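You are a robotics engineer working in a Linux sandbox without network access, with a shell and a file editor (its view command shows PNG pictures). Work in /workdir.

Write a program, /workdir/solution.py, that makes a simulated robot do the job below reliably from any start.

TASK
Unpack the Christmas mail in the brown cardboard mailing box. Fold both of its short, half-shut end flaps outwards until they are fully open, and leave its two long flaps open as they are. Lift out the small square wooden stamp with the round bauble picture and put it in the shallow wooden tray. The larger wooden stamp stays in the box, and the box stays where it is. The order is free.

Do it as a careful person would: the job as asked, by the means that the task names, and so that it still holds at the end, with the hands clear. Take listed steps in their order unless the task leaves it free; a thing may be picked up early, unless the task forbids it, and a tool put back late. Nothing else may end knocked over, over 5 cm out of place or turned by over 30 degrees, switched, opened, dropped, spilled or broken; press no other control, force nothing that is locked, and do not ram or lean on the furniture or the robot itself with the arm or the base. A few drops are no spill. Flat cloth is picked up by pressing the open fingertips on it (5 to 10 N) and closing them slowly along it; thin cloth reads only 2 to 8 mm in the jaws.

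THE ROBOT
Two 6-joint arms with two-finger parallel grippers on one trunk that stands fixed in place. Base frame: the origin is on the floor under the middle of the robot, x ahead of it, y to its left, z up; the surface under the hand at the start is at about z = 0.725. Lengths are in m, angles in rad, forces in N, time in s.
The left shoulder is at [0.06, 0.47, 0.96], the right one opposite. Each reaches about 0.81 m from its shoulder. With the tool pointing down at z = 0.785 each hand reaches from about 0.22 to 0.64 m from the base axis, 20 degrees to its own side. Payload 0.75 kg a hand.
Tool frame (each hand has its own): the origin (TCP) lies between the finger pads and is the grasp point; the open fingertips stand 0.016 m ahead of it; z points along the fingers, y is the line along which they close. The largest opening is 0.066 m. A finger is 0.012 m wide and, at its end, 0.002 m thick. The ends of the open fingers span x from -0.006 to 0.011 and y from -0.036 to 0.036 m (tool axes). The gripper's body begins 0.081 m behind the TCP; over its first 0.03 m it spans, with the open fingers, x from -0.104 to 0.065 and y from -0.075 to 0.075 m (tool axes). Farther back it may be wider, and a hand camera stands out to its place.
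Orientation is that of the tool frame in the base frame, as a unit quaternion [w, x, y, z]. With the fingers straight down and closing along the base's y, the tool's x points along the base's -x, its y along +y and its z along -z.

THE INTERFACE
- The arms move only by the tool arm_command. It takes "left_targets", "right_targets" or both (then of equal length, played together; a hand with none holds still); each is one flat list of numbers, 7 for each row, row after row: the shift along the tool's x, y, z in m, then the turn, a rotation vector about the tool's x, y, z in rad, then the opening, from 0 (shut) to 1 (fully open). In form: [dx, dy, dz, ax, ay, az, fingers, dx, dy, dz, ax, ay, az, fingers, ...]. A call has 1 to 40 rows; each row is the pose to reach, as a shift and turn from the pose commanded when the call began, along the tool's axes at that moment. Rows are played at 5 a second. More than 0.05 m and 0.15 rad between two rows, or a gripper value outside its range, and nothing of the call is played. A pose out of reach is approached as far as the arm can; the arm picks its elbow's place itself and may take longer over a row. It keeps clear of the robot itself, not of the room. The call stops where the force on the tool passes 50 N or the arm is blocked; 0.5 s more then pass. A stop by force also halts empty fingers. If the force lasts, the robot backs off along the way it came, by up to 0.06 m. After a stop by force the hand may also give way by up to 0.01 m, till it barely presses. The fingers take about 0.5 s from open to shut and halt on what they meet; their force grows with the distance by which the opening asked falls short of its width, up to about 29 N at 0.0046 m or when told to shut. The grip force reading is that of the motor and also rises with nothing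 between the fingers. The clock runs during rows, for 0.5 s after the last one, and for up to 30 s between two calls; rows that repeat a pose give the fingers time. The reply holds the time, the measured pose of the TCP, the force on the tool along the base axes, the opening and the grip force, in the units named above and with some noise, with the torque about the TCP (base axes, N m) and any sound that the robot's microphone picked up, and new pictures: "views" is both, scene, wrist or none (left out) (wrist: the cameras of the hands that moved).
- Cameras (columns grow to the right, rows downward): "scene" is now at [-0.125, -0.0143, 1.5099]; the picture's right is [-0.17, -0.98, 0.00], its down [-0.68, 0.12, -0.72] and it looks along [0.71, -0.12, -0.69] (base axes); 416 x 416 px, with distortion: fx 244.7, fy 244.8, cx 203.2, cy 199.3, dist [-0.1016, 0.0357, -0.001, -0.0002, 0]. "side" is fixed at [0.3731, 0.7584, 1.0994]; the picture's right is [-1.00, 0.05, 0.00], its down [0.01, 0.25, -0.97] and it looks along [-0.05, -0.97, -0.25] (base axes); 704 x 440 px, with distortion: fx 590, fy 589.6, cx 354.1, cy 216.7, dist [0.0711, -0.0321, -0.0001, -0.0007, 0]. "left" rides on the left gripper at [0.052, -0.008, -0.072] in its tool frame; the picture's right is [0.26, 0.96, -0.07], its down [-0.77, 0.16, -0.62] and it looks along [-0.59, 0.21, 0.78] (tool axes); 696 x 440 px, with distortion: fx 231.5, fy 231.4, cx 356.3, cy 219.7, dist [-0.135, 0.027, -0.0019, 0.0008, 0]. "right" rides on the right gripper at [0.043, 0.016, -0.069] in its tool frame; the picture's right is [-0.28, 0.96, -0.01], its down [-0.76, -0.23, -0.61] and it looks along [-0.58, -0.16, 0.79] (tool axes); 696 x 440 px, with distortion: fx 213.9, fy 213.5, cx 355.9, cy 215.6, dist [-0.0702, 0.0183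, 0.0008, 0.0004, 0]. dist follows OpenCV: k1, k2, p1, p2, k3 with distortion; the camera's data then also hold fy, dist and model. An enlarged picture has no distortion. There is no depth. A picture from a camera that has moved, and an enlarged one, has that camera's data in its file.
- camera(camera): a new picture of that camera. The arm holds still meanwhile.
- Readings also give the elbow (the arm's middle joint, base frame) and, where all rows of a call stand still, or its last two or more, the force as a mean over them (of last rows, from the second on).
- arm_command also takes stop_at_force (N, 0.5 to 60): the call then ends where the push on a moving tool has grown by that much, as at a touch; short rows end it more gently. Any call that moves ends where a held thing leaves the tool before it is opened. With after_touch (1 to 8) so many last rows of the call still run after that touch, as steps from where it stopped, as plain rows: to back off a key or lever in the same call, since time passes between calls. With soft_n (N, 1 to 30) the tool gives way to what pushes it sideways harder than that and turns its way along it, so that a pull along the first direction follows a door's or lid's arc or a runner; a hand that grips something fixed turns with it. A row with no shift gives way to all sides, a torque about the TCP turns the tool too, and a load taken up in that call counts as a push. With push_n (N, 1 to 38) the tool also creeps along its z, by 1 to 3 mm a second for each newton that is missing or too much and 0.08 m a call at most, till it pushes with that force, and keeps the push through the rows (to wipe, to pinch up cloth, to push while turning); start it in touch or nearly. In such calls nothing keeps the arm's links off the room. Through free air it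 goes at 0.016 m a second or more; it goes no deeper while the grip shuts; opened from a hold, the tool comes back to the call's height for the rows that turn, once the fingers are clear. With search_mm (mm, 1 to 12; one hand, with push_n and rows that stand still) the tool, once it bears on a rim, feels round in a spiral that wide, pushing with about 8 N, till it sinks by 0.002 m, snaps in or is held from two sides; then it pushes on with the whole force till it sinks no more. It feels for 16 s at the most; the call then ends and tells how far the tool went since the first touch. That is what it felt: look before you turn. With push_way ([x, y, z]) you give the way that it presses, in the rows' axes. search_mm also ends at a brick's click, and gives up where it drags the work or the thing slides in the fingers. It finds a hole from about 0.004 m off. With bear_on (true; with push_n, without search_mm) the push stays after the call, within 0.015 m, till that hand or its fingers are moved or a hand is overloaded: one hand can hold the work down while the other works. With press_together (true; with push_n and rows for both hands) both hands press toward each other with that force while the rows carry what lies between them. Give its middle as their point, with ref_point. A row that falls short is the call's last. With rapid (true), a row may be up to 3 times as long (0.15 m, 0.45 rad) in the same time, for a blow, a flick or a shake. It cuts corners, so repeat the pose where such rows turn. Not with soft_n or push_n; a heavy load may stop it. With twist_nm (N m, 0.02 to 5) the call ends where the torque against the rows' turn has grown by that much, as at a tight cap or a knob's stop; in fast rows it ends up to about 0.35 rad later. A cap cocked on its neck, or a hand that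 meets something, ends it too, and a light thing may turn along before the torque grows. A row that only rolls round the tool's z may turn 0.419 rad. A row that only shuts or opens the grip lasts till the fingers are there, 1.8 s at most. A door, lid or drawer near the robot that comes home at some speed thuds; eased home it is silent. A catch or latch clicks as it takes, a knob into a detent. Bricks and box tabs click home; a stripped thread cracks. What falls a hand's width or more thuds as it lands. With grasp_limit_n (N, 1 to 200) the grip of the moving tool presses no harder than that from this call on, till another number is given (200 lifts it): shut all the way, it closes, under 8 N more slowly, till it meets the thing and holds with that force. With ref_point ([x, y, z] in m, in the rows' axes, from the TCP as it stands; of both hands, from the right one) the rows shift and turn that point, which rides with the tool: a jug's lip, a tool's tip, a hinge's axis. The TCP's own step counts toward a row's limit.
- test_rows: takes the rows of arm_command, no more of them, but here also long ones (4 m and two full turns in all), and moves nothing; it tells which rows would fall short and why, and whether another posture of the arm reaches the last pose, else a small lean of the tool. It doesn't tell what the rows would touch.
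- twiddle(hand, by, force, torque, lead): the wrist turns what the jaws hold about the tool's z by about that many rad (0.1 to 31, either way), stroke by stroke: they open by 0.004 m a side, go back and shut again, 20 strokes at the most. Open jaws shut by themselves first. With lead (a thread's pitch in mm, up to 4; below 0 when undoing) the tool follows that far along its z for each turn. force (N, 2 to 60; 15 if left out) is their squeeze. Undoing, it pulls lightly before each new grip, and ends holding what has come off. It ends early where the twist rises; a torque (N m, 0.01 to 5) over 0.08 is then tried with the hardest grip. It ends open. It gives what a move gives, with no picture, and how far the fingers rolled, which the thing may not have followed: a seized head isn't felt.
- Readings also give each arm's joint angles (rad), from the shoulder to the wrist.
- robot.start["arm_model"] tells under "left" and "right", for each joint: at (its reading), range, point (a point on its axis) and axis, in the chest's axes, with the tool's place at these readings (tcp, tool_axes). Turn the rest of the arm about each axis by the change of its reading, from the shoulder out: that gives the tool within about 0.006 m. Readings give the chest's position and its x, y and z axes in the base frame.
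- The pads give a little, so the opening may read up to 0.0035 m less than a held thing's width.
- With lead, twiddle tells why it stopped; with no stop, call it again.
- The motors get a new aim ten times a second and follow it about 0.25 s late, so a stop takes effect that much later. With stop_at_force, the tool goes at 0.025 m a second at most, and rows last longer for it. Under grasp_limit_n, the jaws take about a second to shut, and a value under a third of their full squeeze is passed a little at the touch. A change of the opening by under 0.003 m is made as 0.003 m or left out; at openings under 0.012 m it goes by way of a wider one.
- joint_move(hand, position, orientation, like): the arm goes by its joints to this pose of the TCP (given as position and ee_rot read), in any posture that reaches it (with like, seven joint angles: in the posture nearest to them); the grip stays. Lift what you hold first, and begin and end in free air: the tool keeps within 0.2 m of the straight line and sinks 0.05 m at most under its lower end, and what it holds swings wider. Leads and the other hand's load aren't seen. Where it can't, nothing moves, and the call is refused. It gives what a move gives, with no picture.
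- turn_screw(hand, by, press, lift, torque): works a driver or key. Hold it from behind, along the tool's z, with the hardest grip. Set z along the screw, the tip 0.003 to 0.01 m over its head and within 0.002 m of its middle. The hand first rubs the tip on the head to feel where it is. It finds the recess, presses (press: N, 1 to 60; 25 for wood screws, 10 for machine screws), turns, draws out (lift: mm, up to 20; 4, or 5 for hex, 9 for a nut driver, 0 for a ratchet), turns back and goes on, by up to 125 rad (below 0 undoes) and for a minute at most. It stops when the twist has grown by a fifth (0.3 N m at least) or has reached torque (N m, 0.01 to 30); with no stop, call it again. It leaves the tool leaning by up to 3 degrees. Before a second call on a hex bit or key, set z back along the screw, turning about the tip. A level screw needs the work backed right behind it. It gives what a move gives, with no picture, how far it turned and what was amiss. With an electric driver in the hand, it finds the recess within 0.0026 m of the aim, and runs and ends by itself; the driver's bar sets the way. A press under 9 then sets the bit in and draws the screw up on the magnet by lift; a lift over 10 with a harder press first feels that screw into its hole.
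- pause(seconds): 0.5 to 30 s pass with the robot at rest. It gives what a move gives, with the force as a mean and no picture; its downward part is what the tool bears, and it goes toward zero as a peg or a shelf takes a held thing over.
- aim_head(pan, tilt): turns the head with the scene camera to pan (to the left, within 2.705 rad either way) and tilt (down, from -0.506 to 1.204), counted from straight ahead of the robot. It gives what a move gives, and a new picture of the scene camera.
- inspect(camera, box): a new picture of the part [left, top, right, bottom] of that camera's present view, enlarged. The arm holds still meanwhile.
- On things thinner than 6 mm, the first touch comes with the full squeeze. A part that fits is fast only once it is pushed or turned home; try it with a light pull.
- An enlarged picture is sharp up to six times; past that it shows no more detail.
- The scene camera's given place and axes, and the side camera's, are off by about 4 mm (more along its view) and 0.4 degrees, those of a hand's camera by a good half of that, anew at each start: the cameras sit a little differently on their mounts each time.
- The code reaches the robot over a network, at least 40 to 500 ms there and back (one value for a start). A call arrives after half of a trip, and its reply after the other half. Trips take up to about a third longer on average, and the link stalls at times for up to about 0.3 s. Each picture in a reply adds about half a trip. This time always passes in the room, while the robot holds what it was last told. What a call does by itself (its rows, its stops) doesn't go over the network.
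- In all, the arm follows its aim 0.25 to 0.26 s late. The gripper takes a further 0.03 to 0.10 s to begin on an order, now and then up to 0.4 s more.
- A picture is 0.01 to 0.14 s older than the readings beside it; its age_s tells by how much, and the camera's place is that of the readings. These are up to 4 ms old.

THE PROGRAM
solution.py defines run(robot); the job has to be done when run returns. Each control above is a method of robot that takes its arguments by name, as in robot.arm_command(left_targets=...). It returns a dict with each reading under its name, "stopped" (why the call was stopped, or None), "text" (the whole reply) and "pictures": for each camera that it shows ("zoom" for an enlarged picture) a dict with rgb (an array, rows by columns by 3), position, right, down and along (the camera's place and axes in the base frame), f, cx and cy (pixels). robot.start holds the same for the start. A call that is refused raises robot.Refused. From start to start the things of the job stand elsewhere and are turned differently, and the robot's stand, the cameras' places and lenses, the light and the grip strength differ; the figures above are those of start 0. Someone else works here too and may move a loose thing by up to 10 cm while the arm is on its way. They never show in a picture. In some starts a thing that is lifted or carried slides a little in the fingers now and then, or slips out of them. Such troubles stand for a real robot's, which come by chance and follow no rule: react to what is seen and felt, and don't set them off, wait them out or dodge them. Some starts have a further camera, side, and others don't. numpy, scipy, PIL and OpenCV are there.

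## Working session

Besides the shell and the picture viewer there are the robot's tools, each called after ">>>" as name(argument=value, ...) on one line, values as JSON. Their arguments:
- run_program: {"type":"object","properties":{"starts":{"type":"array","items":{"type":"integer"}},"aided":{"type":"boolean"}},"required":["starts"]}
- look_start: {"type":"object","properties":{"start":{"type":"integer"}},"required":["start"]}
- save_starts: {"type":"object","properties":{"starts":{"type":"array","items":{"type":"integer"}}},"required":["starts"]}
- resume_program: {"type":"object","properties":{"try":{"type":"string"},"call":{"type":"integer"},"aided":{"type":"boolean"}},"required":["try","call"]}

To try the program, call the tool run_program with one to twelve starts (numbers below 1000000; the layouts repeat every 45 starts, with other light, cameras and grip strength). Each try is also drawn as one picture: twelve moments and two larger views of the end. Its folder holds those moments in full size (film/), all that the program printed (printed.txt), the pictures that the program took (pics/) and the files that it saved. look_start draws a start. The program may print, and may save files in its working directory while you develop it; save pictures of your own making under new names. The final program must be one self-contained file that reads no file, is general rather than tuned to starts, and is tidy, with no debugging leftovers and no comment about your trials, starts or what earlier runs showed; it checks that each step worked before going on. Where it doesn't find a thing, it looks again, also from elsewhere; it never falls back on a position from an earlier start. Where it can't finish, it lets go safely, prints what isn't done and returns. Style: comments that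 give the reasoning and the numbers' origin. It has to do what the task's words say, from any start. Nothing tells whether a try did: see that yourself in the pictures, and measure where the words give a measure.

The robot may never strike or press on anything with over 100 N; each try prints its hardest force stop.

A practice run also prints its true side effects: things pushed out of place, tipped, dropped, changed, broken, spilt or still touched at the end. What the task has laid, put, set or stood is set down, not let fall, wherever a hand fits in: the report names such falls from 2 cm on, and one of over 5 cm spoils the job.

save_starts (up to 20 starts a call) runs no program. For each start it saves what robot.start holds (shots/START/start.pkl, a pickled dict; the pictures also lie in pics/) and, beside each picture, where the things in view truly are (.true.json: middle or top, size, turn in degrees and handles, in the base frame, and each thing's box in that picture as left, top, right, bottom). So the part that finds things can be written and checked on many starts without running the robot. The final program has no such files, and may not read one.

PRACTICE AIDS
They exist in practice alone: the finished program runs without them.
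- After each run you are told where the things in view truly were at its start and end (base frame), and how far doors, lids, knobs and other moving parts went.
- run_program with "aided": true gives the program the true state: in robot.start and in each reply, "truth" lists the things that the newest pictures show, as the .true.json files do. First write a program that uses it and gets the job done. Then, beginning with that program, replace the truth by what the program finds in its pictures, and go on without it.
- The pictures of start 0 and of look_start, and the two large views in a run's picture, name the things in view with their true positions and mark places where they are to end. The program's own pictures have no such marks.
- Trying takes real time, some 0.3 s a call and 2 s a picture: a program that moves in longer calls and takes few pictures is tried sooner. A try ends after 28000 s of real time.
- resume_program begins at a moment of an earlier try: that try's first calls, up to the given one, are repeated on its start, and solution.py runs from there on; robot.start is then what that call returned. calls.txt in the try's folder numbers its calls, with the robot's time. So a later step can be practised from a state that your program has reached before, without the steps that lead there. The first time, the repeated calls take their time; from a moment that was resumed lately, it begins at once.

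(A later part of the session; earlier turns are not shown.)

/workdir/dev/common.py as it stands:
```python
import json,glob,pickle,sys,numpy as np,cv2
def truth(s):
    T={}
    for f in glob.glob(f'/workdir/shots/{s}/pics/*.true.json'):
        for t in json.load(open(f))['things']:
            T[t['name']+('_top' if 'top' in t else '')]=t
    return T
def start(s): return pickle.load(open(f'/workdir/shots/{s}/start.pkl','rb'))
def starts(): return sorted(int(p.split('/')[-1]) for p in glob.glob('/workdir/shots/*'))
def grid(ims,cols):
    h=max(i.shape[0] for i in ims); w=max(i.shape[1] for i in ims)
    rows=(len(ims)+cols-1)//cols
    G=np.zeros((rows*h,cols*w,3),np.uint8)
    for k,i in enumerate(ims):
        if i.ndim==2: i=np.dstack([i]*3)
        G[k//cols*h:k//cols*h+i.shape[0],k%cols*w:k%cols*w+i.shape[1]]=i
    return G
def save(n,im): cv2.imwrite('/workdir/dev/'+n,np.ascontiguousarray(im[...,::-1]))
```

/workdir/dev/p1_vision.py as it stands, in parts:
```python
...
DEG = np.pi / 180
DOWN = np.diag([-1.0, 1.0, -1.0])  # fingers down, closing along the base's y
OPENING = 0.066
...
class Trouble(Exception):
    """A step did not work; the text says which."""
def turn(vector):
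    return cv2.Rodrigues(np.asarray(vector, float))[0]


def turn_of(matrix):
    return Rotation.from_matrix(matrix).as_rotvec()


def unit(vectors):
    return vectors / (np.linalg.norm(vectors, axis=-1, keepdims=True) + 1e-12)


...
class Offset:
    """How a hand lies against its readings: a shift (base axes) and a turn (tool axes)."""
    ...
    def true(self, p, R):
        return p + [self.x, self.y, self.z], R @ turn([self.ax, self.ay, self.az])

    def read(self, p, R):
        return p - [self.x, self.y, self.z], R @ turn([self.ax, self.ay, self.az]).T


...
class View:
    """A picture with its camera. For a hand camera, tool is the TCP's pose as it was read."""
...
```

```bash
cd /workdir/dev && python3 - <<'E'
from common import *
s=start(0)
import json
for k,v in s.items():
    if k not in('pictures','text'): print(k, v if k!='arm_model' else json.dumps(v))
T=truth(0)
for k,v in T.items(): print(k,{a:b for a,b in v.items() if a not in ('name','box')})
E
```

```text
stopped None
t 0.0
left_position [0.3252, 0.1415, 1.0401]
left_ee_rot [-0.004, 0.0, 1.0, 0.005]
left_force [-0.7, -0.1, 0.7]
left_torque [0.06, 0.06, 0.0]
left_grip_width 0.066
left_grip_force 0.0
left_joint angles [0.892, 0.223, 0.0, 1.344, -0.002, 1.587, 0.892]
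left_elbow [0.1379, 0.373, 1.2393]
right_position [0.3215, -0.1478, 1.0044]
right_ee_rot [-0.003, 0.0, 1.0, -0.005]
right_force [-0.2, -0.5, 0.1]
right_torque [-0.03, 0.05, 0.02]
right_grip_width 0.066
right_grip_force 0.1
right_joint angles [0.89, 0.208, 0.0, 1.487, -0.002, 1.459, 0.888]
right_elbow [0.135, -0.3771, 1.241]
chest position [-0.0001, -0.0001, 0.96]
chest axes [[1.0, -0.0005, 0.0], [0.0005, 1.0, 0.0], [0.0, 0.0, 1.0]]
head pan, tilt [-0.173, 0.763]
arm_model {"left": {"at": [0.89239, 0.22393, 0.0, 1.3446, -0.00122, 1.58633, 0.89134], "range": [[-3.05433, 3.05433], [-1.81514, 1.22173], [0.0, 0.0], [0.03491, 3.10669], [-3.05433, 3.05433], [-1.8326, 2.19911], [-3.05433, 3.05433]], "point": [[0.06, 0.47, -0.0481], [0.06, 0.47, 0.0], [0.06, 0.47, 0.0], [0.1383, 0.3729, 0.2793], [0.2638, 0.2172, 0.2797], [0.3265, 0.1393, 0.28], [0.3257, 0.1405, 0.1752]], "axis": [[0.0, 0.0, -1.0], [0.7786, 0.6275, 0.0], [0.0, 0.0, 0.0], [0.7786, 0.6275, 0.0], [-0.6275, 0.7786, -0.0023], [0.7786, 0.6275, 0.0011], [0.0074, -0.011, 0.9999]], "slides": [false, false, false, false, false, false, false], "tcp": [0.3251, 0.1415, 0.0802], "tool_axes": [[-1.0, 0.0003, 0.0066], [0.0004, 0.9999, 0.011], [-0.0066, 0.011, -0.9999]]}, "right": {"at": [0.88977, 0.20735, 0.0, 1.48754, -0.00209, 1.45875, 0.88855], "range": [[-3.05433, 3.05433], [-1.81514, 1.22173], [0.0, 0.0], [0.03491, 3.10669], [-3.05433, 3.05433], [-1.8326, 2.19911], [-3.05433, 3.05433]], "point": [[0.06, -0.47, -0.048], [0.06, -0.47, 0.0], [0.06, -0.47, 0.0], [0.1356, -0.3767, 0.2813], [0.2606, -0.2226, 0.2565], [0.323, -0.1455, 0.2441], [0.3224, -0.1466, 0.1394]], "axis": [[0.0, 0.0, 1.0], [-0.7769, 0.6297, 0.0], [0.0, 0.0, 0.0], [-0.7769, 0.6297, 0.0], [0.6248, 0.7709, -0.1239], [-0.777, 0.6295, -0.002], [-0.0061, -0.0108,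 -0.9999]], "slides": [false, false, false, false, false, false, false], "tcp": [0.3219, -0.1476, 0.0444], "tool_axes": [[-1.0, -0.0005, 0.0053], [-0.0006, 0.9999, -0.0108], [-0.0053, -0.0108, -0.9999]]}}
mailing box left flap {'centre': [0.465, 0.206, 0.804], 'handles': [[0.463, 0.187, 0.815]], 'moves': 'turns', 'axis': [-1.0, 0.08, 0.0], 'pivot': [0.467, 0.228, 0.791], 'now': 30.0, 'shut_open': [0.0, 112.0]}
mailing box right flap {'centre': [0.444, -0.055, 0.804], 'handles': [[0.445, -0.036, 0.815]], 'moves': 'turns', 'axis': [1.0, -0.08, 0.0], 'pivot': [0.442, -0.077, 0.791], 'now': 30.0, 'shut_open': [0.0, 106.0]}
bauble stamp {'centre': [0.454, 0.075, 0.764], 'size': [0.046, 0.046, 0.024], 'yaw': -95.0, 'tilt': 0, 'foot_top_z': [0.752, 0.776]}
wooden stamp tray_top {'top': [0.433, -0.26, 0.731], 'size': [0.251, 0.18], 'yaw': 89.0}
mailing box front flap {'centre': [0.385, 0.081, 0.819], 'handles': [[0.375, 0.082, 0.841]], 'moves': 'turns', 'axis': [-0.08, -1.0, 0.0], 'pivot': [0.397, 0.08, 0.794], 'now': 116.0, 'shut_open': [0.0, 116.0]}
star stamp {'centre': [0.381, -0.189, 0.743], 'size': [0.038, 0.038, 0.024], 'yaw': 94.0, 'tilt': 0, 'foot_top_z': [0.731, 0.755]}
tree stamp {'centre': [0.384, -0.268, 0.743], 'size': [0.057, 0.064, 0.024], 'yaw': 85.0, 'tilt': 0, 'foot_top_z': [0.731, 0.755]}
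mailing box back flap {'centre': [0.516, 0.07, 0.822], 'handles': [[0.519, 0.07, 0.846]], 'moves': 'turns', 'axis': [0.08, 1.0, 0.0], 'pivot': [0.511, 0.071, 0.794], 'now': 99.0, 'shut_open': [0.0, 99.0]}
wooden stamp tray {'centre': [0.433, -0.26, 0.739], 'size': [0.265, 0.195, 0.028], 'yaw': 89.0, 'tilt': 0, 'foot_top_z': [0.725, 0.753]}
snowflake stamp {'centre': [0.382, -0.348, 0.743], 'size': [0.051, 0.051, 0.024], 'yaw': 82.0, 'tilt': 0, 'foot_top_z': [0.731, 0.755]}
mailing box {'centre': [0.454, 0.075, 0.759], 'size': [0.309, 0.117, 0.069], 'yaw': -95.0, 'tilt': 0, 'foot_top_z': [0.725, 0.794]}
gingerbread stamp {'centre': [0.454, 0.075, 0.74], 'size': [0.085, 0.07, 0.024], 'yaw': -95.0, 'tilt': 0, 'foot_top_z': [0.728, 0.752]}
```

View /workdir/dev/v.png

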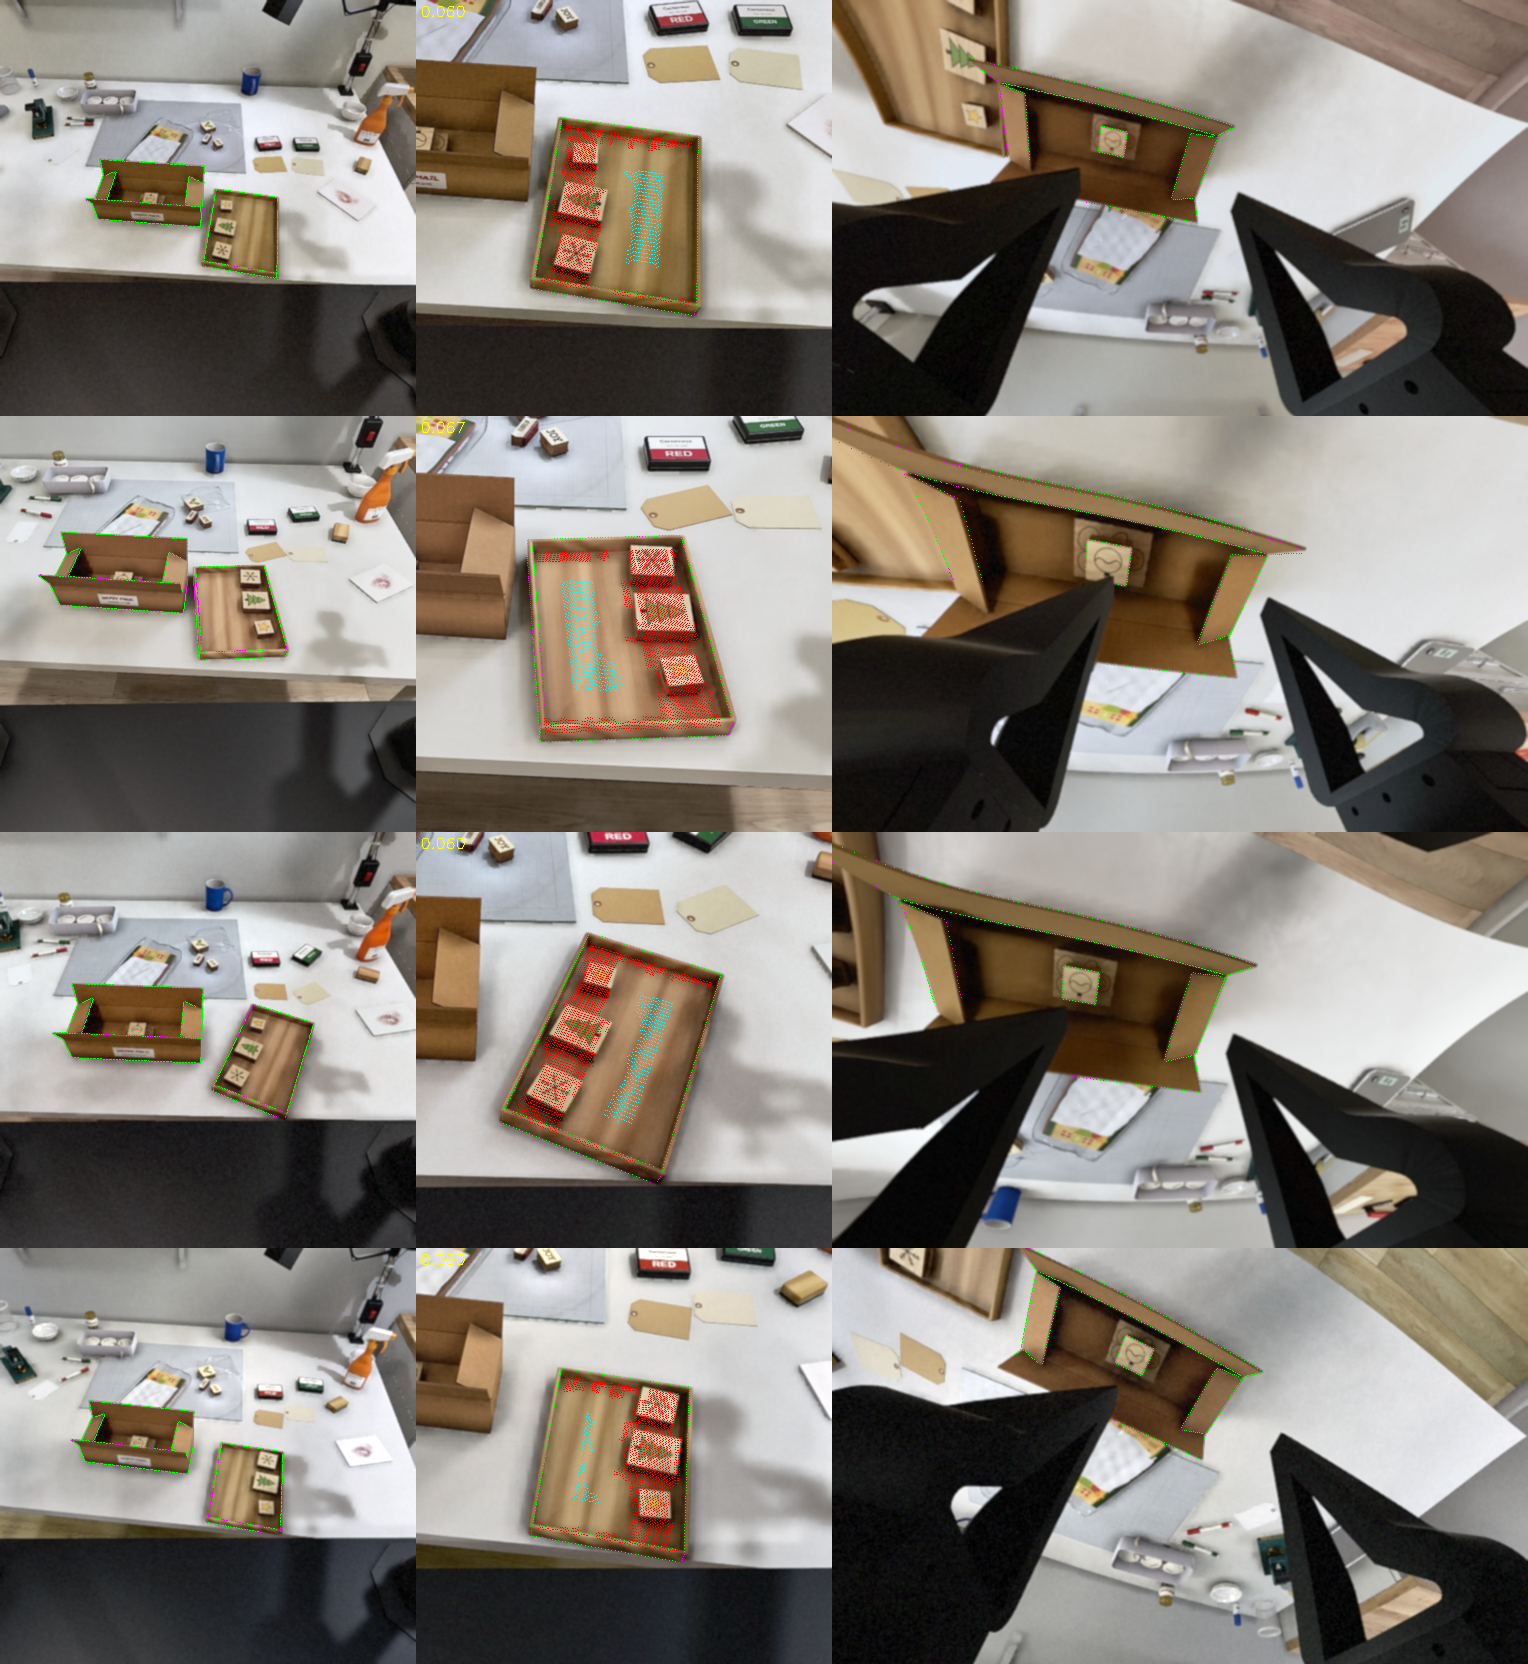

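```bash
cd /workdir/dev && cat > p2_arm.py <<'E'


# ---------------------------------------------------------------------------------------------
# The arms
# ---------------------------------------------------------------------------------------------

class Arm:
    """A pose is (position, axes). It is a true one, as the head sees it, unless called read."""

    # Friction holds a joint till its aim is this far ahead, and the shoulder also sags. Both
    # are measured by moving to and fro; at the fingers the shoulder's part comes to 2 cm.
    PLAY = np.array([0.003, 0.018, 0.007, 0.004, 0.002, 0.002])
    SAG = np.array([0, 0.018, 0, 0, 0, 0])

    def __init__(self, robot, side):
        self.robot, self.side = robot, side
        model = robot.start["arm_model"][side]
        chain = np.array([*np.array(model["point"])[[1, 3, 5]], model["tcp"]])
        self.shoulder = chain[0] + robot.start["chest position"]
        self.upper, self.fore, self.hand = np.linalg.norm(np.diff(chain, axis=0), axis=1)
        self.wrist_range = np.array(model["range"])[4:, 1]
        self.play, self.lead = self.PLAY.copy(), self.SAG.copy()
        self.offset, self.gap = Offset(), OPENING
        self.note(robot.start)

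    def note(self, reply):
        w, *xyz = reply[self.side + "_ee_rot"]
        self.read = np.array(reply[self.side + "_position"]), Rotation.from_quat([*xyz, w]).as_matrix()
        self.width = reply[self.side + "_grip_width"]

    @property
    def pose(self):
        return self.offset.true(*self.read)

    def joints(self, p, R):
        """Swing, shoulder, elbow and three wrist angles for a read pose, with the elbow up."""
        wrist = p - self.hand * R[:, 2] - self.shoulder
        far, a, b = np.linalg.norm(wrist), self.upper, self.fore
        elbow = np.arccos(np.clip((far ** 2 - a ** 2 - b ** 2) / (2 * a * b), -1, 1))
        shoulder = np.arccos(wrist[2] / far) - np.arctan2(b * np.sin(elbow), a + b * np.cos(elbow))
        swing = np.arctan2(wrist[1], wrist[0])
        W = (turn(Z * swing) @ turn(Y * (shoulder + elbow))).T @ R
        return np.array([swing, shoulder, elbow, np.arctan2(W[1, 2], W[0, 2]),
                         np.arccos(np.clip(W[2, 2], -1, 1)), np.arctan2(W[2, 1], -W[2, 0])])

    def forward(self, q):
        upper = turn(Z * q[0]) @ turn(Y * q[1])
        fore = upper @ turn(Y * q[2])
        R = fore @ turn(Z * q[3]) @ turn(Y * q[4]) @ turn(Z * q[5])
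        return self.shoulder + (self.upper * upper + self.fore * fore + self.hand * R)[:, 2], R

    def reaches(self, pose, spare=0.0):
        """The robot stops 1 cm short of a straight arm; a straight wrist would spin round."""
        p, R = self.offset.read(*pose)
        if np.linalg.norm(p - self.hand * R[:, 2] - self.shoulder) > self.upper + self.fore - 0.01 - spare:
            return False
        q = self.joints(p, R)
        return q[4] > 0.2 and (np.abs(q[3:]) < self.wrist_range - 0.02 - spare / 0.05).all()

    def trace(self, poses, step):
        """Joint angles along straight lines. The hand turns as even joint moves would turn it,
        so it never takes the way through the wrist's stop."""
        p, R = self.read
        path = [self.joints(p, R)]
        for pose in poses:
            if not self.reaches(pose):
                raise Trouble(f"a pose is out of the {self.side} arm's reach")
            goal, R = self.offset.read(*pose)
            q, change = path[-1], self.joints(goal, R) - path[-1]
            count = int(max(np.linalg.norm(goal - p) / step, np.abs(change).sum() / 0.14)) + 1
            for share in np.arange(1, count + 1) / count:
                path.append(self.joints(p + share * (goal - p), self.forward(q + share * change)[1]))
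            p = goal
        return path

    def send(self, rows):
        reply = self.robot.arm_command(**{self.side + "_targets": np.ravel(rows).tolist()})
        self.note(reply)
        if reply["stopped"]:
            self.lead = self.SAG.copy()  # a stop brings the aim back to where the arm is
            raise Trouble(f"the {self.side} arm stopped: {reply['stopped']}")

    def move(self, *poses, step=0.035):
        """Where a joint turns back, its play is taken up first, in a row of its own."""
        path = self.trace(poses, step)
        aims = [path[0] + self.lead]
        for q, ahead in zip(path, path[1:]):
            # The factor takes up all play within 2 mm of way, and little of it for mere noise.
            lead = np.clip(self.lead + 12 * (ahead - q), -self.play, self.play)
            if np.abs(lead - self.lead).sum() > 0.008:
                aims.append(q + lead)
            aims.append(ahead + lead)
            self.lead = lead
        aims = [self.forward(aim - self.SAG) for aim in aims + aims[-1:]]  # one more to settle
        for first in range(0, len(aims) - 1, 40):
            origin, axes = aims[first]
            self.send([[*(p - origin) @ axes, *turn_of(axes.T @ R), self.gap / OPENING]
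                       for p, R in aims[first + 1:first + 41]])

    def settle(self, pose, within=0.002):
        """Go to a pose in free air and correct what is left, learning the shoulder's play."""
        for _ in range(4):
            before, way = self.lead[1], np.linalg.norm(self.pose[0] - pose[0])
            self.move(pose)
            short = (self.joints(*self.offset.read(*pose)) - self.joints(*self.read))[1]
            if way < 0.12:  # on longer ways the sag changes too
                turned = (self.lead[1] - before) / (2 * self.play[1])
                self.play[1] = np.clip(self.play[1] + 0.3 * turned * short, 0.01, 0.028)
                self.lead[1] = np.clip(self.lead[1] + 0.3 * abs(turned) * short, -self.play[1], self.play[1])
            if np.linalg.norm(self.pose[0] - pose[0]) < within:
                break

    def grip(self, gap):
        self.gap = min(gap, OPENING)
        self.send([[0, 0, 0, 0, 0, 0, self.gap / OPENING]] * 4)  # the fingers may begin 0.5 s late

    def view(self):
        self.note(self.robot.pause(seconds=0.5))
        return View(self.robot.camera(camera=self.side)["pictures"][self.side], self.read, self.offset)
E
cat > t1.py <<'E'

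import pickle
def run(robot):
    np.set_printoptions(suppress=True,linewidth=200,precision=1)
    T={t['name']+('_top' if 'top' in t else ''):t for t in robot.start['truth']}
    log=[]; pics=[]
    mv=Arm.move
    def move(s,*poses,**k):
        l0=s.lead.copy(); q0=s.joints(*s.read); mv(s,*poses,**k)
        qt=s.joints(*s.offset.read(*poses[-1])); q=s.joints(*s.read)
        log.append((s.side,q0,qt,q,l0,s.lead.copy()))
        print(s.side,'err',1000*(s.pose[0]-poses[-1][0]),'dq',1000*(qt-q0),'short',1000*(qt-q),'dlead',1000*(s.lead-l0),'b %.4f'%s.play[1])
    Arm.move=move
    L,R=Arm(robot,'left'),Arm(robot,'right')
    L.settle((np.array([.3,.52,1.1]),DOWN)); R.settle((np.array([.3,-.56,1.1]),DOWN))
    b=T['mailing box']; c=np.array(b['centre']); z=b['foot_top_z'][0]
    for yaw in (0,60,-60,-120,-180):
        Rr=turn(Z*yaw*DEG)@DOWN
        p=np.array([c[0],c[1],z+.19])+.05*Rr[:,0]
        rad=unit((p-L.shoulder)*[1,1,0])
        for lean in range(0,40,5):
            Q=turn(np.cross(rad,Z)*lean*DEG)@Rr
            if L.reaches((p,Q),.012): break
        print('yaw',yaw,'lean',lean)
        L.settle((p+Z*.03,Q)); L.settle((p,Q))
        L.note(robot.pause(seconds=.5)); pics.append(('left',L.read,robot.camera(camera='left')['pictures']['left']))
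    L.settle((np.array([.3,.52,1.1]),DOWN))
    t=T['wooden stamp tray']; c=np.array(t['centre'])
    for yaw,p in [(0,np.array([.3,-.03,z+.22]))]+[(y,None) for y in (0,-60,60,120,180)]:
        Rr=turn(Z*yaw*DEG)@DOWN
        if p is None: p=np.array([c[0],c[1],z+.2])+.1*Rr[:,0]
        rad=unit((p-R.shoulder)*[1,1,0])
        for lean in range(0,40,5):
            Q=turn(np.cross(rad,Z)*lean*DEG)@Rr
            if R.reaches((p,Q),.012): break
        else: continue
        print('yaw',yaw,'lean',lean)
        R.settle((p+Z*.03,Q)); R.settle((p,Q))
        R.note(robot.pause(seconds=.5)); pics.append(('right',R.read,robot.camera(camera='right')['pictures']['right']))
    pickle.dump((T,log,pics),open('out.pkl','wb'))
E
cat p1_vision.py p2_arm.py t1.py > ../solution.py
```

```text
(no output)
```

>>> run_program(starts=[0,4,30], aided=true)

```text
start 0: the program ran to its end; ended at 137 s after 76 calls; force stops 0; side effects: none; picture: runs/008_start0/film.png
truly, at the start (base frame, m): mailing box left flap middle [0.465, 0.206, 0.804], turned to 30.0 degrees (shut 0.0, open 112.0); mailing box right flap middle [0.444, -0.055, 0.804], turned to 30.0 degrees (shut 0.0, open 106.0); bauble stamp middle [0.454, 0.075, 0.764], turned -95.0 degrees; wooden stamp tray top [0.433, -0.26, 0.731], turned 89.0 degrees; mailing box front flap middle [0.385, 0.081, 0.819], turned to 116.0 degrees (shut 0.0, open 116.0); star stamp middle [0.381, -0.189, 0.743], turned 94.0 degrees; tree stamp middle [0.384, -0.268, 0.743], turned 85.0 degrees; mailing box back flap middle [0.516, 0.07, 0.822], turned to 99.0 degrees (shut 0.0, open 99.0); wooden stamp tray middle [0.433, -0.26, 0.739], turned 89.0 degrees; snowflake stamp middle [0.382, -0.348,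 0.743], turned 82.0 degrees; mailing box middle [0.454, 0.075, 0.759], turned -95.0 degrees; gingerbread stamp middle [0.454, 0.075, 0.74], turned -95.0 degrees
truly, at the end (base frame, m): mailing box left flap middle [0.465, 0.206, 0.804], turned to 30.0 degrees (shut 0.0, open 112.0); mailing box right flap middle [0.444, -0.055, 0.804], turned to 30.0 degrees (shut 0.0, open 106.0); bauble stamp middle [0.454, 0.075, 0.764], turned -95.0 degrees; wooden stamp tray top [0.433, -0.26, 0.731], turned 89.0 degrees; wooden stamp tray middle [0.433, -0.26, 0.739], turned 89.0 degrees; tree stamp middle [0.384, -0.268, 0.743], turned 85.0 degrees; brown chipboard tag middle [0.661, -0.314, 0.725], turned -100.0 degrees; star stamp middle [0.381, -0.189, 0.743], turned 94.0 degrees; snowflake stamp middle [0.382, -0.348, 0.743], turned 82.0 degrees; cream chipboard tag middle [0.629, -0.43, 0.725], turned -99.0 degrees; joy stamp middle [0.738, -0.151, 0.742], turned -156.0 degrees; red ink pad lid middle [0.753, -0.365, 0.739], turned -94.0 degrees; red ink pad middle [0.753, -0.365, 0.733], turned -94.0 degrees; humbug stamp middle [0.769, -0.11, 0.74], turned 154.0 degrees; mailing box back flap middle [0.516, 0.07, 0.822], turned to 99.0 degrees (shut 0.0, open 99.0); green ink pad lid middle [0.73, -0.502, 0.739], turned -108.0 degrees
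truly, parts that move: mailing box left flap turns from 0 (shut) to 112 (open) degrees: 30 at the start, 30 to 30 on the way, 30 at the end; mailing box right flap turns from 0 (shut) to 106 (open) degrees: 30 at the start, 30 to 30 on the way, 30 at the end; mailing box front flap turns from 0 (shut) to 116 (open) degrees: 116 at the start, 116 to 116 on the way, 116 at the end; mailing box back flap turns from 0 (shut) to 99 (open) degrees: 99 at the start, 99 to 99 on the way, 99 at the end
 [1448.1  861.7 -689.3  -14.9 -167.5 1442.4] short [-3.9  2.2 -7.8  5.4  3.9 -0.2] dlead [ 6.   0.   0.  -5.9  0.   4. ] b 0.0180
right err [-0.4 -0.2  0. ] dq [ -3.9  14.   73.    5.4 -88.6  -0.2] short [ 1.2 -2.2  3.7 -4.3 -6.1 -0.2] dlead [-6.   0.  14.   8.  -4.  -2.2] b 0.0180
yaw 0 lean 0
right err [ 0.7 -0.1  2.9] dq [-414.3 -525.2  739.    -4.3 -218.4 -415.7] short [ 3.   7.7  0.8 -2.9  1.1  8.1] dlead [  0.  -36.    0.   -8.    0.   -1.8] b 0.0180
right err [-1.7 -0.3 -3.9] dq [ 3.   7.7  0.8 -2.9  1.1  8.1] short [-3.4 -8.5 -3.5  1.9 -2.  -0.1] dlead [ 6. 36.  0.  0.  4.  4.] b 0.0180
right err [1.  1.  1.7] dq [-3.4 -8.5 -3.5  1.9 -2.  -0.1] short [ 4.1  1.4  4.3 -8.5  0.4  1. ] dlead [ -6.  -30.9 -14.    8.   -4.   -0.8] b 0.0154
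right err [-0.7 -1.1 -1.4] dq [ 4.1  1.4  4.3 -8.5  0.4  1. ] short [-1.5 -0.1 -4.9  5.1  1.3 -3.2] dlead [ 6.  16.4 14.  -8.   4.   0.8] b 0.0150
right err [0.5 1.2 1.3] dq [ -1.5  39.2  54.8   5.1 -97.7  -3.2] short [-0.7  0.9  3.6 -2.2 -0.5  0.2] dlead [-6.  13.7  0.   8.  -4.  -4. ] b 0.0150
yaw -60 lean 0
right err [ 0.2 -0.5 -0.6] dq [  86.3  257.  -461.2   -2.2  208.2 1134.5] short [-2.9 -0.8 -0.9  9.1  0.3 -0.7] dlead [  6.   0. -14.  -8.   4.   4.] b 0.0151
right err [-0.4  0.5  1.3] dq [ -2.9  28.1  59.4   9.1 -89.   -0.7] short [ 1.7  2.6  0.6 -7.3 -1.2 -0.4] dlead [-6.  0. 14.  8. -4. -4.] b 0.0151
yaw 60 lean 0
right err [ 0.2 -1.   0.2] dq [ -376.4  -318.8   339.5    -7.3   -18.6 -2472.9] short [ 1.8  0.9 -0.5  2.1 -0.2 -0.7] dlead [  0.  -30.3   0.   -8.    4.    0. ] b 0.0151
right err [-0.7  2.   0. ] dq [  1.8  40.1  59.2   2.1 -99.   -0.7] short [-3.7  0.6 -0.8 -4.7  1.5  2.9] dlead [ 6.  30.3  0.   8.  -4.   0. ] b 0.0151
right err [ 0.2 -0.9 -1. ] dq [-3.7  0.6 -0.8 -4.7  1.5  2.9] short [ 1.3 -2.1 -1.1  2.6  1.5  0.2] dlead [-6.   0.  -9.4 -8.   4.   4. ] b 0.0153
yaw 120 lean 0
right err [0.8 0.4 0.1] dq [  -79.8   256.9  -471.1     2.6   212.6 -1128.1] short [ 3.5 -4.6  7.2 -8.8 -5.3 -1.6] dlead [ 0.   0.  -4.6  8.   0.  -4. ] b 0.0153
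right err [-0.2 -0.6  0.6] dq [  3.5  24.   67.7  -8.8 -94.4  -1.6] short [-2.   0.8  0.9  7.4 -3.2 -1.7] dlead [ 6.  0. 14. -8. -4.  0.] b 0.0153
yaw 180 lean 0
right err [-0.3  0.2 -1.3] dq [ 132.1  256.1 -521.6    7.4  263.9 -914.8] short [ 0.  -2.7  0.4 -1.6 -1.3 -5.9] dlead [  0.   0. -14.   8.   4.   0.] b 0.0153
right err [-0.2 -0.4  0.3] dq [  0.   11.3  76.7  -1.6 -91.6  -5.9] short [-1.3 -1.9  4.3  4.7 -6.6  6. ] dlead [ 0.  0. 14. -8. -4.  0.] b 0.0153

start 4: the program ran to its end; ended at 149 s after 76 calls; force stops 0; side effects: none; picture: runs/008_start4/film.png
truly, at the start (base frame, m): mailing box left flap middle [0.562, 0.273, 0.894], turned to 30.0 degrees (shut 0.0, open 112.0); mailing box right flap middle [0.526, -0.036, 0.894], turned to 30.0 degrees (shut 0.0, open 106.0); bauble stamp middle [0.544, 0.119, 0.843], turned -97.0 degrees; wooden stamp tray top [0.443, -0.217, 0.808], turned -8.0 degrees; snowflake stamp middle [0.346, -0.153, 0.821], turned -14.0 degrees; mailing box front flap middle [0.462, 0.128, 0.912], turned to 116.0 degrees (shut 0.0, open 116.0); tree stamp middle [0.44, -0.166, 0.821], turned -12.0 degrees; wooden stamp tray middle [0.443, -0.217, 0.817], turned -8.0 degrees; star stamp middle [0.534, -0.174, 0.821], turned -3.0 degrees; mailing box middle [0.544, 0.119, 0.842], turned -97.0 degrees; gingerbread stamp middle [0.544, 0.119, 0.818], turned -97.0 degrees; mailing box back flap middle [0.616, 0.11, 0.915], turned to 99.0 degrees (shut 0.0, open 99.0)
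truly, at the end (base frame, m): mailing box left flap middle [0.562, 0.273, 0.894], turned to 30.0 degrees (shut 0.0, open 112.0); mailing box right flap middle [0.526, -0.036, 0.894], turned to 30.0 degrees (shut 0.0, open 106.0); bauble stamp middle [0.544, 0.119, 0.843], turned -97.0 degrees; wooden stamp tray top [0.443, -0.217, 0.808], turned -8.0 degrees; star stamp middle [0.534, -0.174, 0.821], turned -3.0 degrees; tree stamp middle [0.44, -0.166, 0.821], turned -12.0 degrees; wooden stamp tray middle [0.443, -0.217, 0.817], turned -8.0 degrees; snowflake stamp middle [0.346, -0.153, 0.821], turned -14.0 degrees; brown chipboard tag middle [0.72, -0.332, 0.802], turned -80.0 degrees; mailing box back flap middle [0.616, 0.11, 0.915], turned to 99.0 degrees (shut 0.0, open 99.0); mailing box front flap middle [0.462, 0.128, 0.912], turned to 116.0 degrees (shut 0.0, open 116.0); joy stamp middle [0.855, -0.144, 0.82], turned -157.0 degrees; cream chipboard tag middle [0.703, -0.493, 0.802], turned -85.0 degrees; mailing box middle [0.544, 0.119, 0.842], turned -97.0 degrees; gingerbread stamp middle [0.544, 0.119, 0.818], turned -97.0 degrees; red ink pad lid middle [0.878, -0.339, 0.818], turned -101.0 degrees
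truly, parts that move: mailing box left flap turns from 0 (shut) to 112 (open) degrees: 30 at the start, 30 to 30 on the way, 30 at the end; mailing box right flap turns from 0 (shut) to 106 (open) degrees: 30 at the start, 30 to 30 on the way, 30 at the end; mailing box front flap turns from 0 (shut) to 116 (open) degrees: 116 at the start, 116 to 116 on the way, 116 at the end; mailing box back flap turns from 0 (shut) to 99 (open) degrees: 99 at the start, 99 to 99 on the way, 99 at the end
 3.6 -4.1 -0.3  9.4 -1. ] dlead [-6.   0.   0.   8.   0.   1.1] b 0.0193
yaw 0 lean 0
right err [-0.9  0.1  4.5] dq [-342.9 -455.5  643.    -0.3 -178.5 -342.9] short [ 0.7  9.5  3.  -4.8 -2.8 -4.9] dlead [ 0.   0.   0.  -3.7  0.  -1.1] b 0.0193
right err [ 0.4 -0.3 -4.1] dq [ 0.7  9.5  3.  -4.8 -2.8 -4.9] short [ 1.  -7.1 -4.7  0.5  3.3  5. ] dlead [ 6.  38.5  0.  -4.3  0.   0. ] b 0.0193
right err [-0.4  1.   2.4] dq [ 1.  -7.1 -4.7  0.5  3.3  5. ] short [-0.2  3.9  3.1 -4.7 -0.1  4.1] dlead [  0.  -34.3 -14.    6.    4.    4. ] b 0.0172
right err [ 0.8 -0.6 -0.8] dq [-0.2  3.9  3.1 -4.7 -0.1  4.1] short [ 0.2 -3.5  1.8  4.5 -2.3 -4.1] dlead [-2.7 32.  14.  -6.  -1.8  0. ] b 0.0160
right err [-0.3 -0.3  1.1] dq [  0.2   8.9  86.7   4.5 -99.7  -4.1] short [-0.1 -1.7  5.8  0.3 -9.8  1.8] dlead [ 2.7  0.   0.   8.  -2.2 -4. ] b 0.0149
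yaw -60 lean 0
right err [-0.5  0.9 -1.3] dq [  65.7  334.2 -578.4    0.3  238.5 1114.9] short [ 0.8  1.2 -6.2 -6.8  7.4  0.3] dlead [  0.   0. -14.   0.   4.   4.] b 0.0149
right err [ 0.7 -0.3 -0.7] dq [  0.8  -1.6  98.3  -6.8 -94.3   0.3] short [-0.3 -1.9  0.7  4.4  0.3  1.2] dlead [  0.  -19.5  14.   -8.   -4.    0. ] b 0.0149
yaw 60 lean 0
right err [-1.5 -0.6  1.4] dq [ -332.1  -372.1   426.2     4.4   -55.  -2424.9] short [ 0.8  8.2 -5.6 -2.2  1.2 -6.2] dlead [ -6.  -10.4   0.    8.    4.   -4. ] b 0.0153
right err [ 0.4 -0.7  0.3] dq [ 0.8  8.2 -5.6 -2.2  1.2 -6.2] short [ 1.1  0.   1.   2.  -0.9  2.7] dlead [  6.   30.6 -14.   -8.    0.    0. ] b 0.0153
right err [-0.8  1.4 -0.9] dq [  1.1  13.   85.6   2.  -98.5   2.7] short [-2.3 -3.   0.7 -3.8 -2.   1.1] dlead [ 0.  0. 14.  8. -4.  4.] b 0.0153
yaw 120 lean 0
right err [ 2.5 -1.6  0.5] dq [  -98.9   308.5  -538.2    -3.8   225.4 -1142.7] short [ 1.8 -2.1  4.9  7.8  3.5 -2.3] dlead [ -6.   0. -14.  -8.   4.  -4.] b 0.0153
right err [-0.6  1.8  0.2] dq [ 1.8 -2.1  4.9  7.8  3.5 -2.3] short [-1.5 -2.2  4.  -5.9 -4.1 -0.1] dlead [  6.  -25.5  14.    8.    0.    0. ] b 0.0153
right err [ 0.  -1.7 -0.3] dq [  -1.5   -1.7  103.4   -5.9 -103.9   -0.1] short [ 2.5 -2.2  2.4  2.2 -6.1  2.3] dlead [-6.   2.6  0.  -8.  -4.   0. ] b 0.0158
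yaw 180 lean 5
right err [-1.2  0.3 -1. ] dq [ 118.1  325.9 -649.2    2.2  230.1 -929.3] short [  0.6  11.5 -24.5  -5.9  14.4   5.4] dlead [  6.  24. -14.   8.   4.   0.] b 0.0158
right err [ 0.5  0.1 -1.5] dq [   0.6  -29.9  152.2   -5.9 -120.9    5.4] short [-2.1 -4.5  3.1  6.4 -1.  -3.5] dlead [  0.  -36.8  14.   -8.   -4.    4. ] b 0.0184

start 30: the program ran to its end; ended at 145 s after 76 calls; force stops 0; side effects: none; picture: runs/008_start30/film.png
truly, at the start (base frame, m): mailing box left flap middle [0.544, 0.184, 0.786], turned to 30.0 degrees (shut 0.0, open 112.0); mailing box right flap middle [0.535, -0.059, 0.786], turned to 30.0 degrees (shut 0.0, open 106.0); bauble stamp middle [0.54, 0.062, 0.746], turned -92.0 degrees; wooden stamp tray top [0.437, -0.258, 0.718], turned -55.0 degrees; snowflake stamp middle [0.418, -0.151, 0.728], turned -62.0 degrees; tree stamp middle [0.469, -0.225, 0.728], turned -60.0 degrees; wooden stamp tray middle [0.437, -0.258, 0.725], turned -55.0 degrees; mailing box front flap middle [0.475, 0.065, 0.8], turned to 116.0 degrees (shut 0.0, open 116.0); star stamp middle [0.523, -0.296, 0.728], turned -51.0 degrees; mailing box back flap middle [0.597, 0.06, 0.802], turned to 99.0 degrees (shut 0.0, open 99.0); mailing box middle [0.54, 0.062, 0.744], turned -92.0 degrees; gingerbread stamp middle [0.54, 0.062, 0.726], turned -92.0 degrees; postal scale tare button middle [0.652, 0.705, 0.73], slid to -0.0 (shut 0.0, open 0.002); brown chipboard tag middle [0.675, -0.357, 0.713], turned -75.0 degrees
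truly, at the end (base frame, m): mailing box left flap middle [0.544, 0.184, 0.786], turned to 30.0 degrees (shut 0.0, open 112.0); mailing box right flap middle [0.535, -0.059, 0.786], turned to 30.0 degrees (shut 0.0, open 106.0); bauble stamp middle [0.54, 0.062, 0.746], turned -92.0 degrees; wooden stamp tray top [0.437, -0.258, 0.718], turned -55.0 degrees; star stamp middle [0.523, -0.296, 0.728], turned -51.0 degrees; tree stamp middle [0.469, -0.225, 0.728], turned -60.0 degrees; wooden stamp tray middle [0.437, -0.258, 0.725], turned -55.0 degrees; snowflake stamp middle [0.418, -0.151, 0.728], turned -62.0 degrees; brown chipboard tag middle [0.675, -0.357, 0.713], turned -75.0 degrees; red ink pad lid middle [0.779, -0.366, 0.727], turned -138.0 degrees; red ink pad middle [0.779, -0.366, 0.72], turned -138.0 degrees; joy stamp middle [0.802, -0.169, 0.728], turned -158.0 degrees; cream chipboard tag middle [0.702, -0.48, 0.713], turned -77.0 degrees; mailing box back flap middle [0.597, 0.06, 0.802], turned to 99.0 degrees (shut 0.0, open 99.0); mailing box front flap middle [0.475, 0.065, 0.8], turned to 116.0 degrees (shut 0.0, open 116.0); mailing box middle [0.54, 0.062, 0.744], turned -92.0 degrees
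truly, parts that move: mailing box left flap turns from 0 (shut) to 112 (open) degrees: 30 at the start, 30 to 30 on the way, 30 at the end; mailing box right flap turns from 0 (shut) to 106 (open) degrees: 30 at the start, 30 to 30 on the way, 30 at the end; mailing box front flap turns from 0 (shut) to 116 (open) degrees: 116 at the start, 116 to 116 on the way, 116 at the end; mailing box back flap turns from 0 (shut) to 99 (open) degrees: 99 at the start, 99 to 99 on the way, 99 at the end; postal scale tare button slides from 0 (shut) to 2 (open) mm: -0 at the start, -0 to -0 on the way, -0 at the end
11.9  79.5 -11.5 -95.4   4.6] short [ 1.1 -6.4 10.8 12.  -9.4 -4.9] dlead [ 0.  38.6  0.  -8.   0.   4. ] b 0.0193
right err [ 0.5  0.7 -2.2] dq [ 1.1 -6.4 10.8 12.  -9.4 -4.9] short [ 0.5 -6.8  4.2 -0.8 -0.1  0.7] dlead [  0.  -34.7   0.    8.    0.   -4. ] b 0.0174
right err [ 0.   0.2 -3.3] dq [ 0.5 -6.8  4.2 -0.8 -0.1  0.7] short [ 0.8 -5.8 -1.4 -2.6  3.5  5.3] dlead [ 0.  0.  0. -8.  0.  4.] b 0.0194
right err [ 0.1 -0.4  0. ] dq [ 0.8 -5.8 -1.4 -2.6  3.5  5.3] short [ 1.6 -1.6  2.8 -2.6 -4.8  4. ] dlead [  0.   0. -14.   0.   4.   0.] b 0.0194
yaw 0 lean 0
right err [-3.1 -0.3  3.1] dq [-416.7 -504.1  719.3   -2.6 -218.9 -414.3] short [ -2.3  18.6 -12.2  -4.6   4.4  -6.5] dlead [-6.  0. 14.  0. -4. -4.] b 0.0194
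right err [ 0.  -0.9 -1.7] dq [ -2.3  18.6 -12.2  -4.6   4.4  -6.5] short [ 1.1 -1.3 -4.6  1.7  4.6  2.5] dlead [  0.   38.8 -14.    0.    4.    0. ] b 0.0194
right err [0.8 1.6 0.6] dq [  1.1  41.6  50.9   1.7 -93.8   2.5] short [-0.4 -2.4  5.4 -3.6 -0.6  3.3] dlead [ 6.  0. 14.  8. -4.  4.] b 0.0190
yaw -60 lean 0
right err [-0.2 -1.  -0.5] dq [  86.5  246.  -458.6   -3.6  215.  1137.4] short [ 0.8 -0.3 -1.3  1.3 -2.2 -2.3] dlead [  0.   0. -14.  -8.   4.   0.] b 0.0190
right err [-0.1  1.  -1. ] dq [  0.8  31.5  54.6   1.3 -89.9  -2.3] short [ 0.8 -4.2  3.  -6.1 -0.7  1.2] dlead [ 0.  0. 14.  8. -4. -4.] b 0.0190
yaw 60 lean 0
right err [ 0.  -1.   2.8] dq [ -373.3  -324.7   352.2    -7.5   -31.8 -2465. ] short [-1.2 10.2 -2.8  7.2  1.7 -8.3] dlead [ -6.  -38.1   0.   -8.    4.    0. ] b 0.0190
right err [ 0.2 -0.2 -0.7] dq [-1.2 10.2 -2.8  7.2  1.7 -8.3] short [ 4.5  0.6 -3.3 -7.1  5.7  4.5] dlead [  0.   38.1 -14.    8.    0.    0. ] b 0.0190
right err [-0.8  0.3 -0.6] dq [  4.5  43.3  52.2  -7.1 -92.5   4.5] short [-1.8 -0.2 -2.   0.4  0.2  2.5] dlead [ 6.  0. 14. -8. -4.  4.] b 0.0192
yaw 120 lean 0
right err [-0.3 -0.1 -1.7] dq [  -82.3   251.3  -472.      0.4   218.8 -1125.2] short [-0.6 -1.5 -3.6  1.4  3.6 -2.7] dlead [ -6.    0.  -14.    4.3   4.   -4. ] b 0.0192
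right err [-1.1  0.1 -0.5] dq [ -0.6  30.   52.5   1.4 -83.9  -2.7] short [ 2.3  0.1 -1.9 -7.6 -2.3  5. ] dlead [ 0.   0.  14.   3.7 -4.   0. ] b 0.0192
yaw 180 lean 0
right err [ 0.5 -0.6  0.3] dq [ 134.9  250.6 -523.1   -7.6  268.4 -909.6] short [-2.8 -5.1  9.8 11.  -9.7 -1.7] dlead [  6.   0. -14.  -8.   4.   0.] b 0.0192
right err [0.7 1.7 0.4] dq [ -2.8  12.   80.7  11.  -97.6  -1.7] short [ -1.8  -8.1  15.8  -1.7 -11.3   0.5] dlead [-6.  0. 14.  8. -4.  0.] b 0.0192
```

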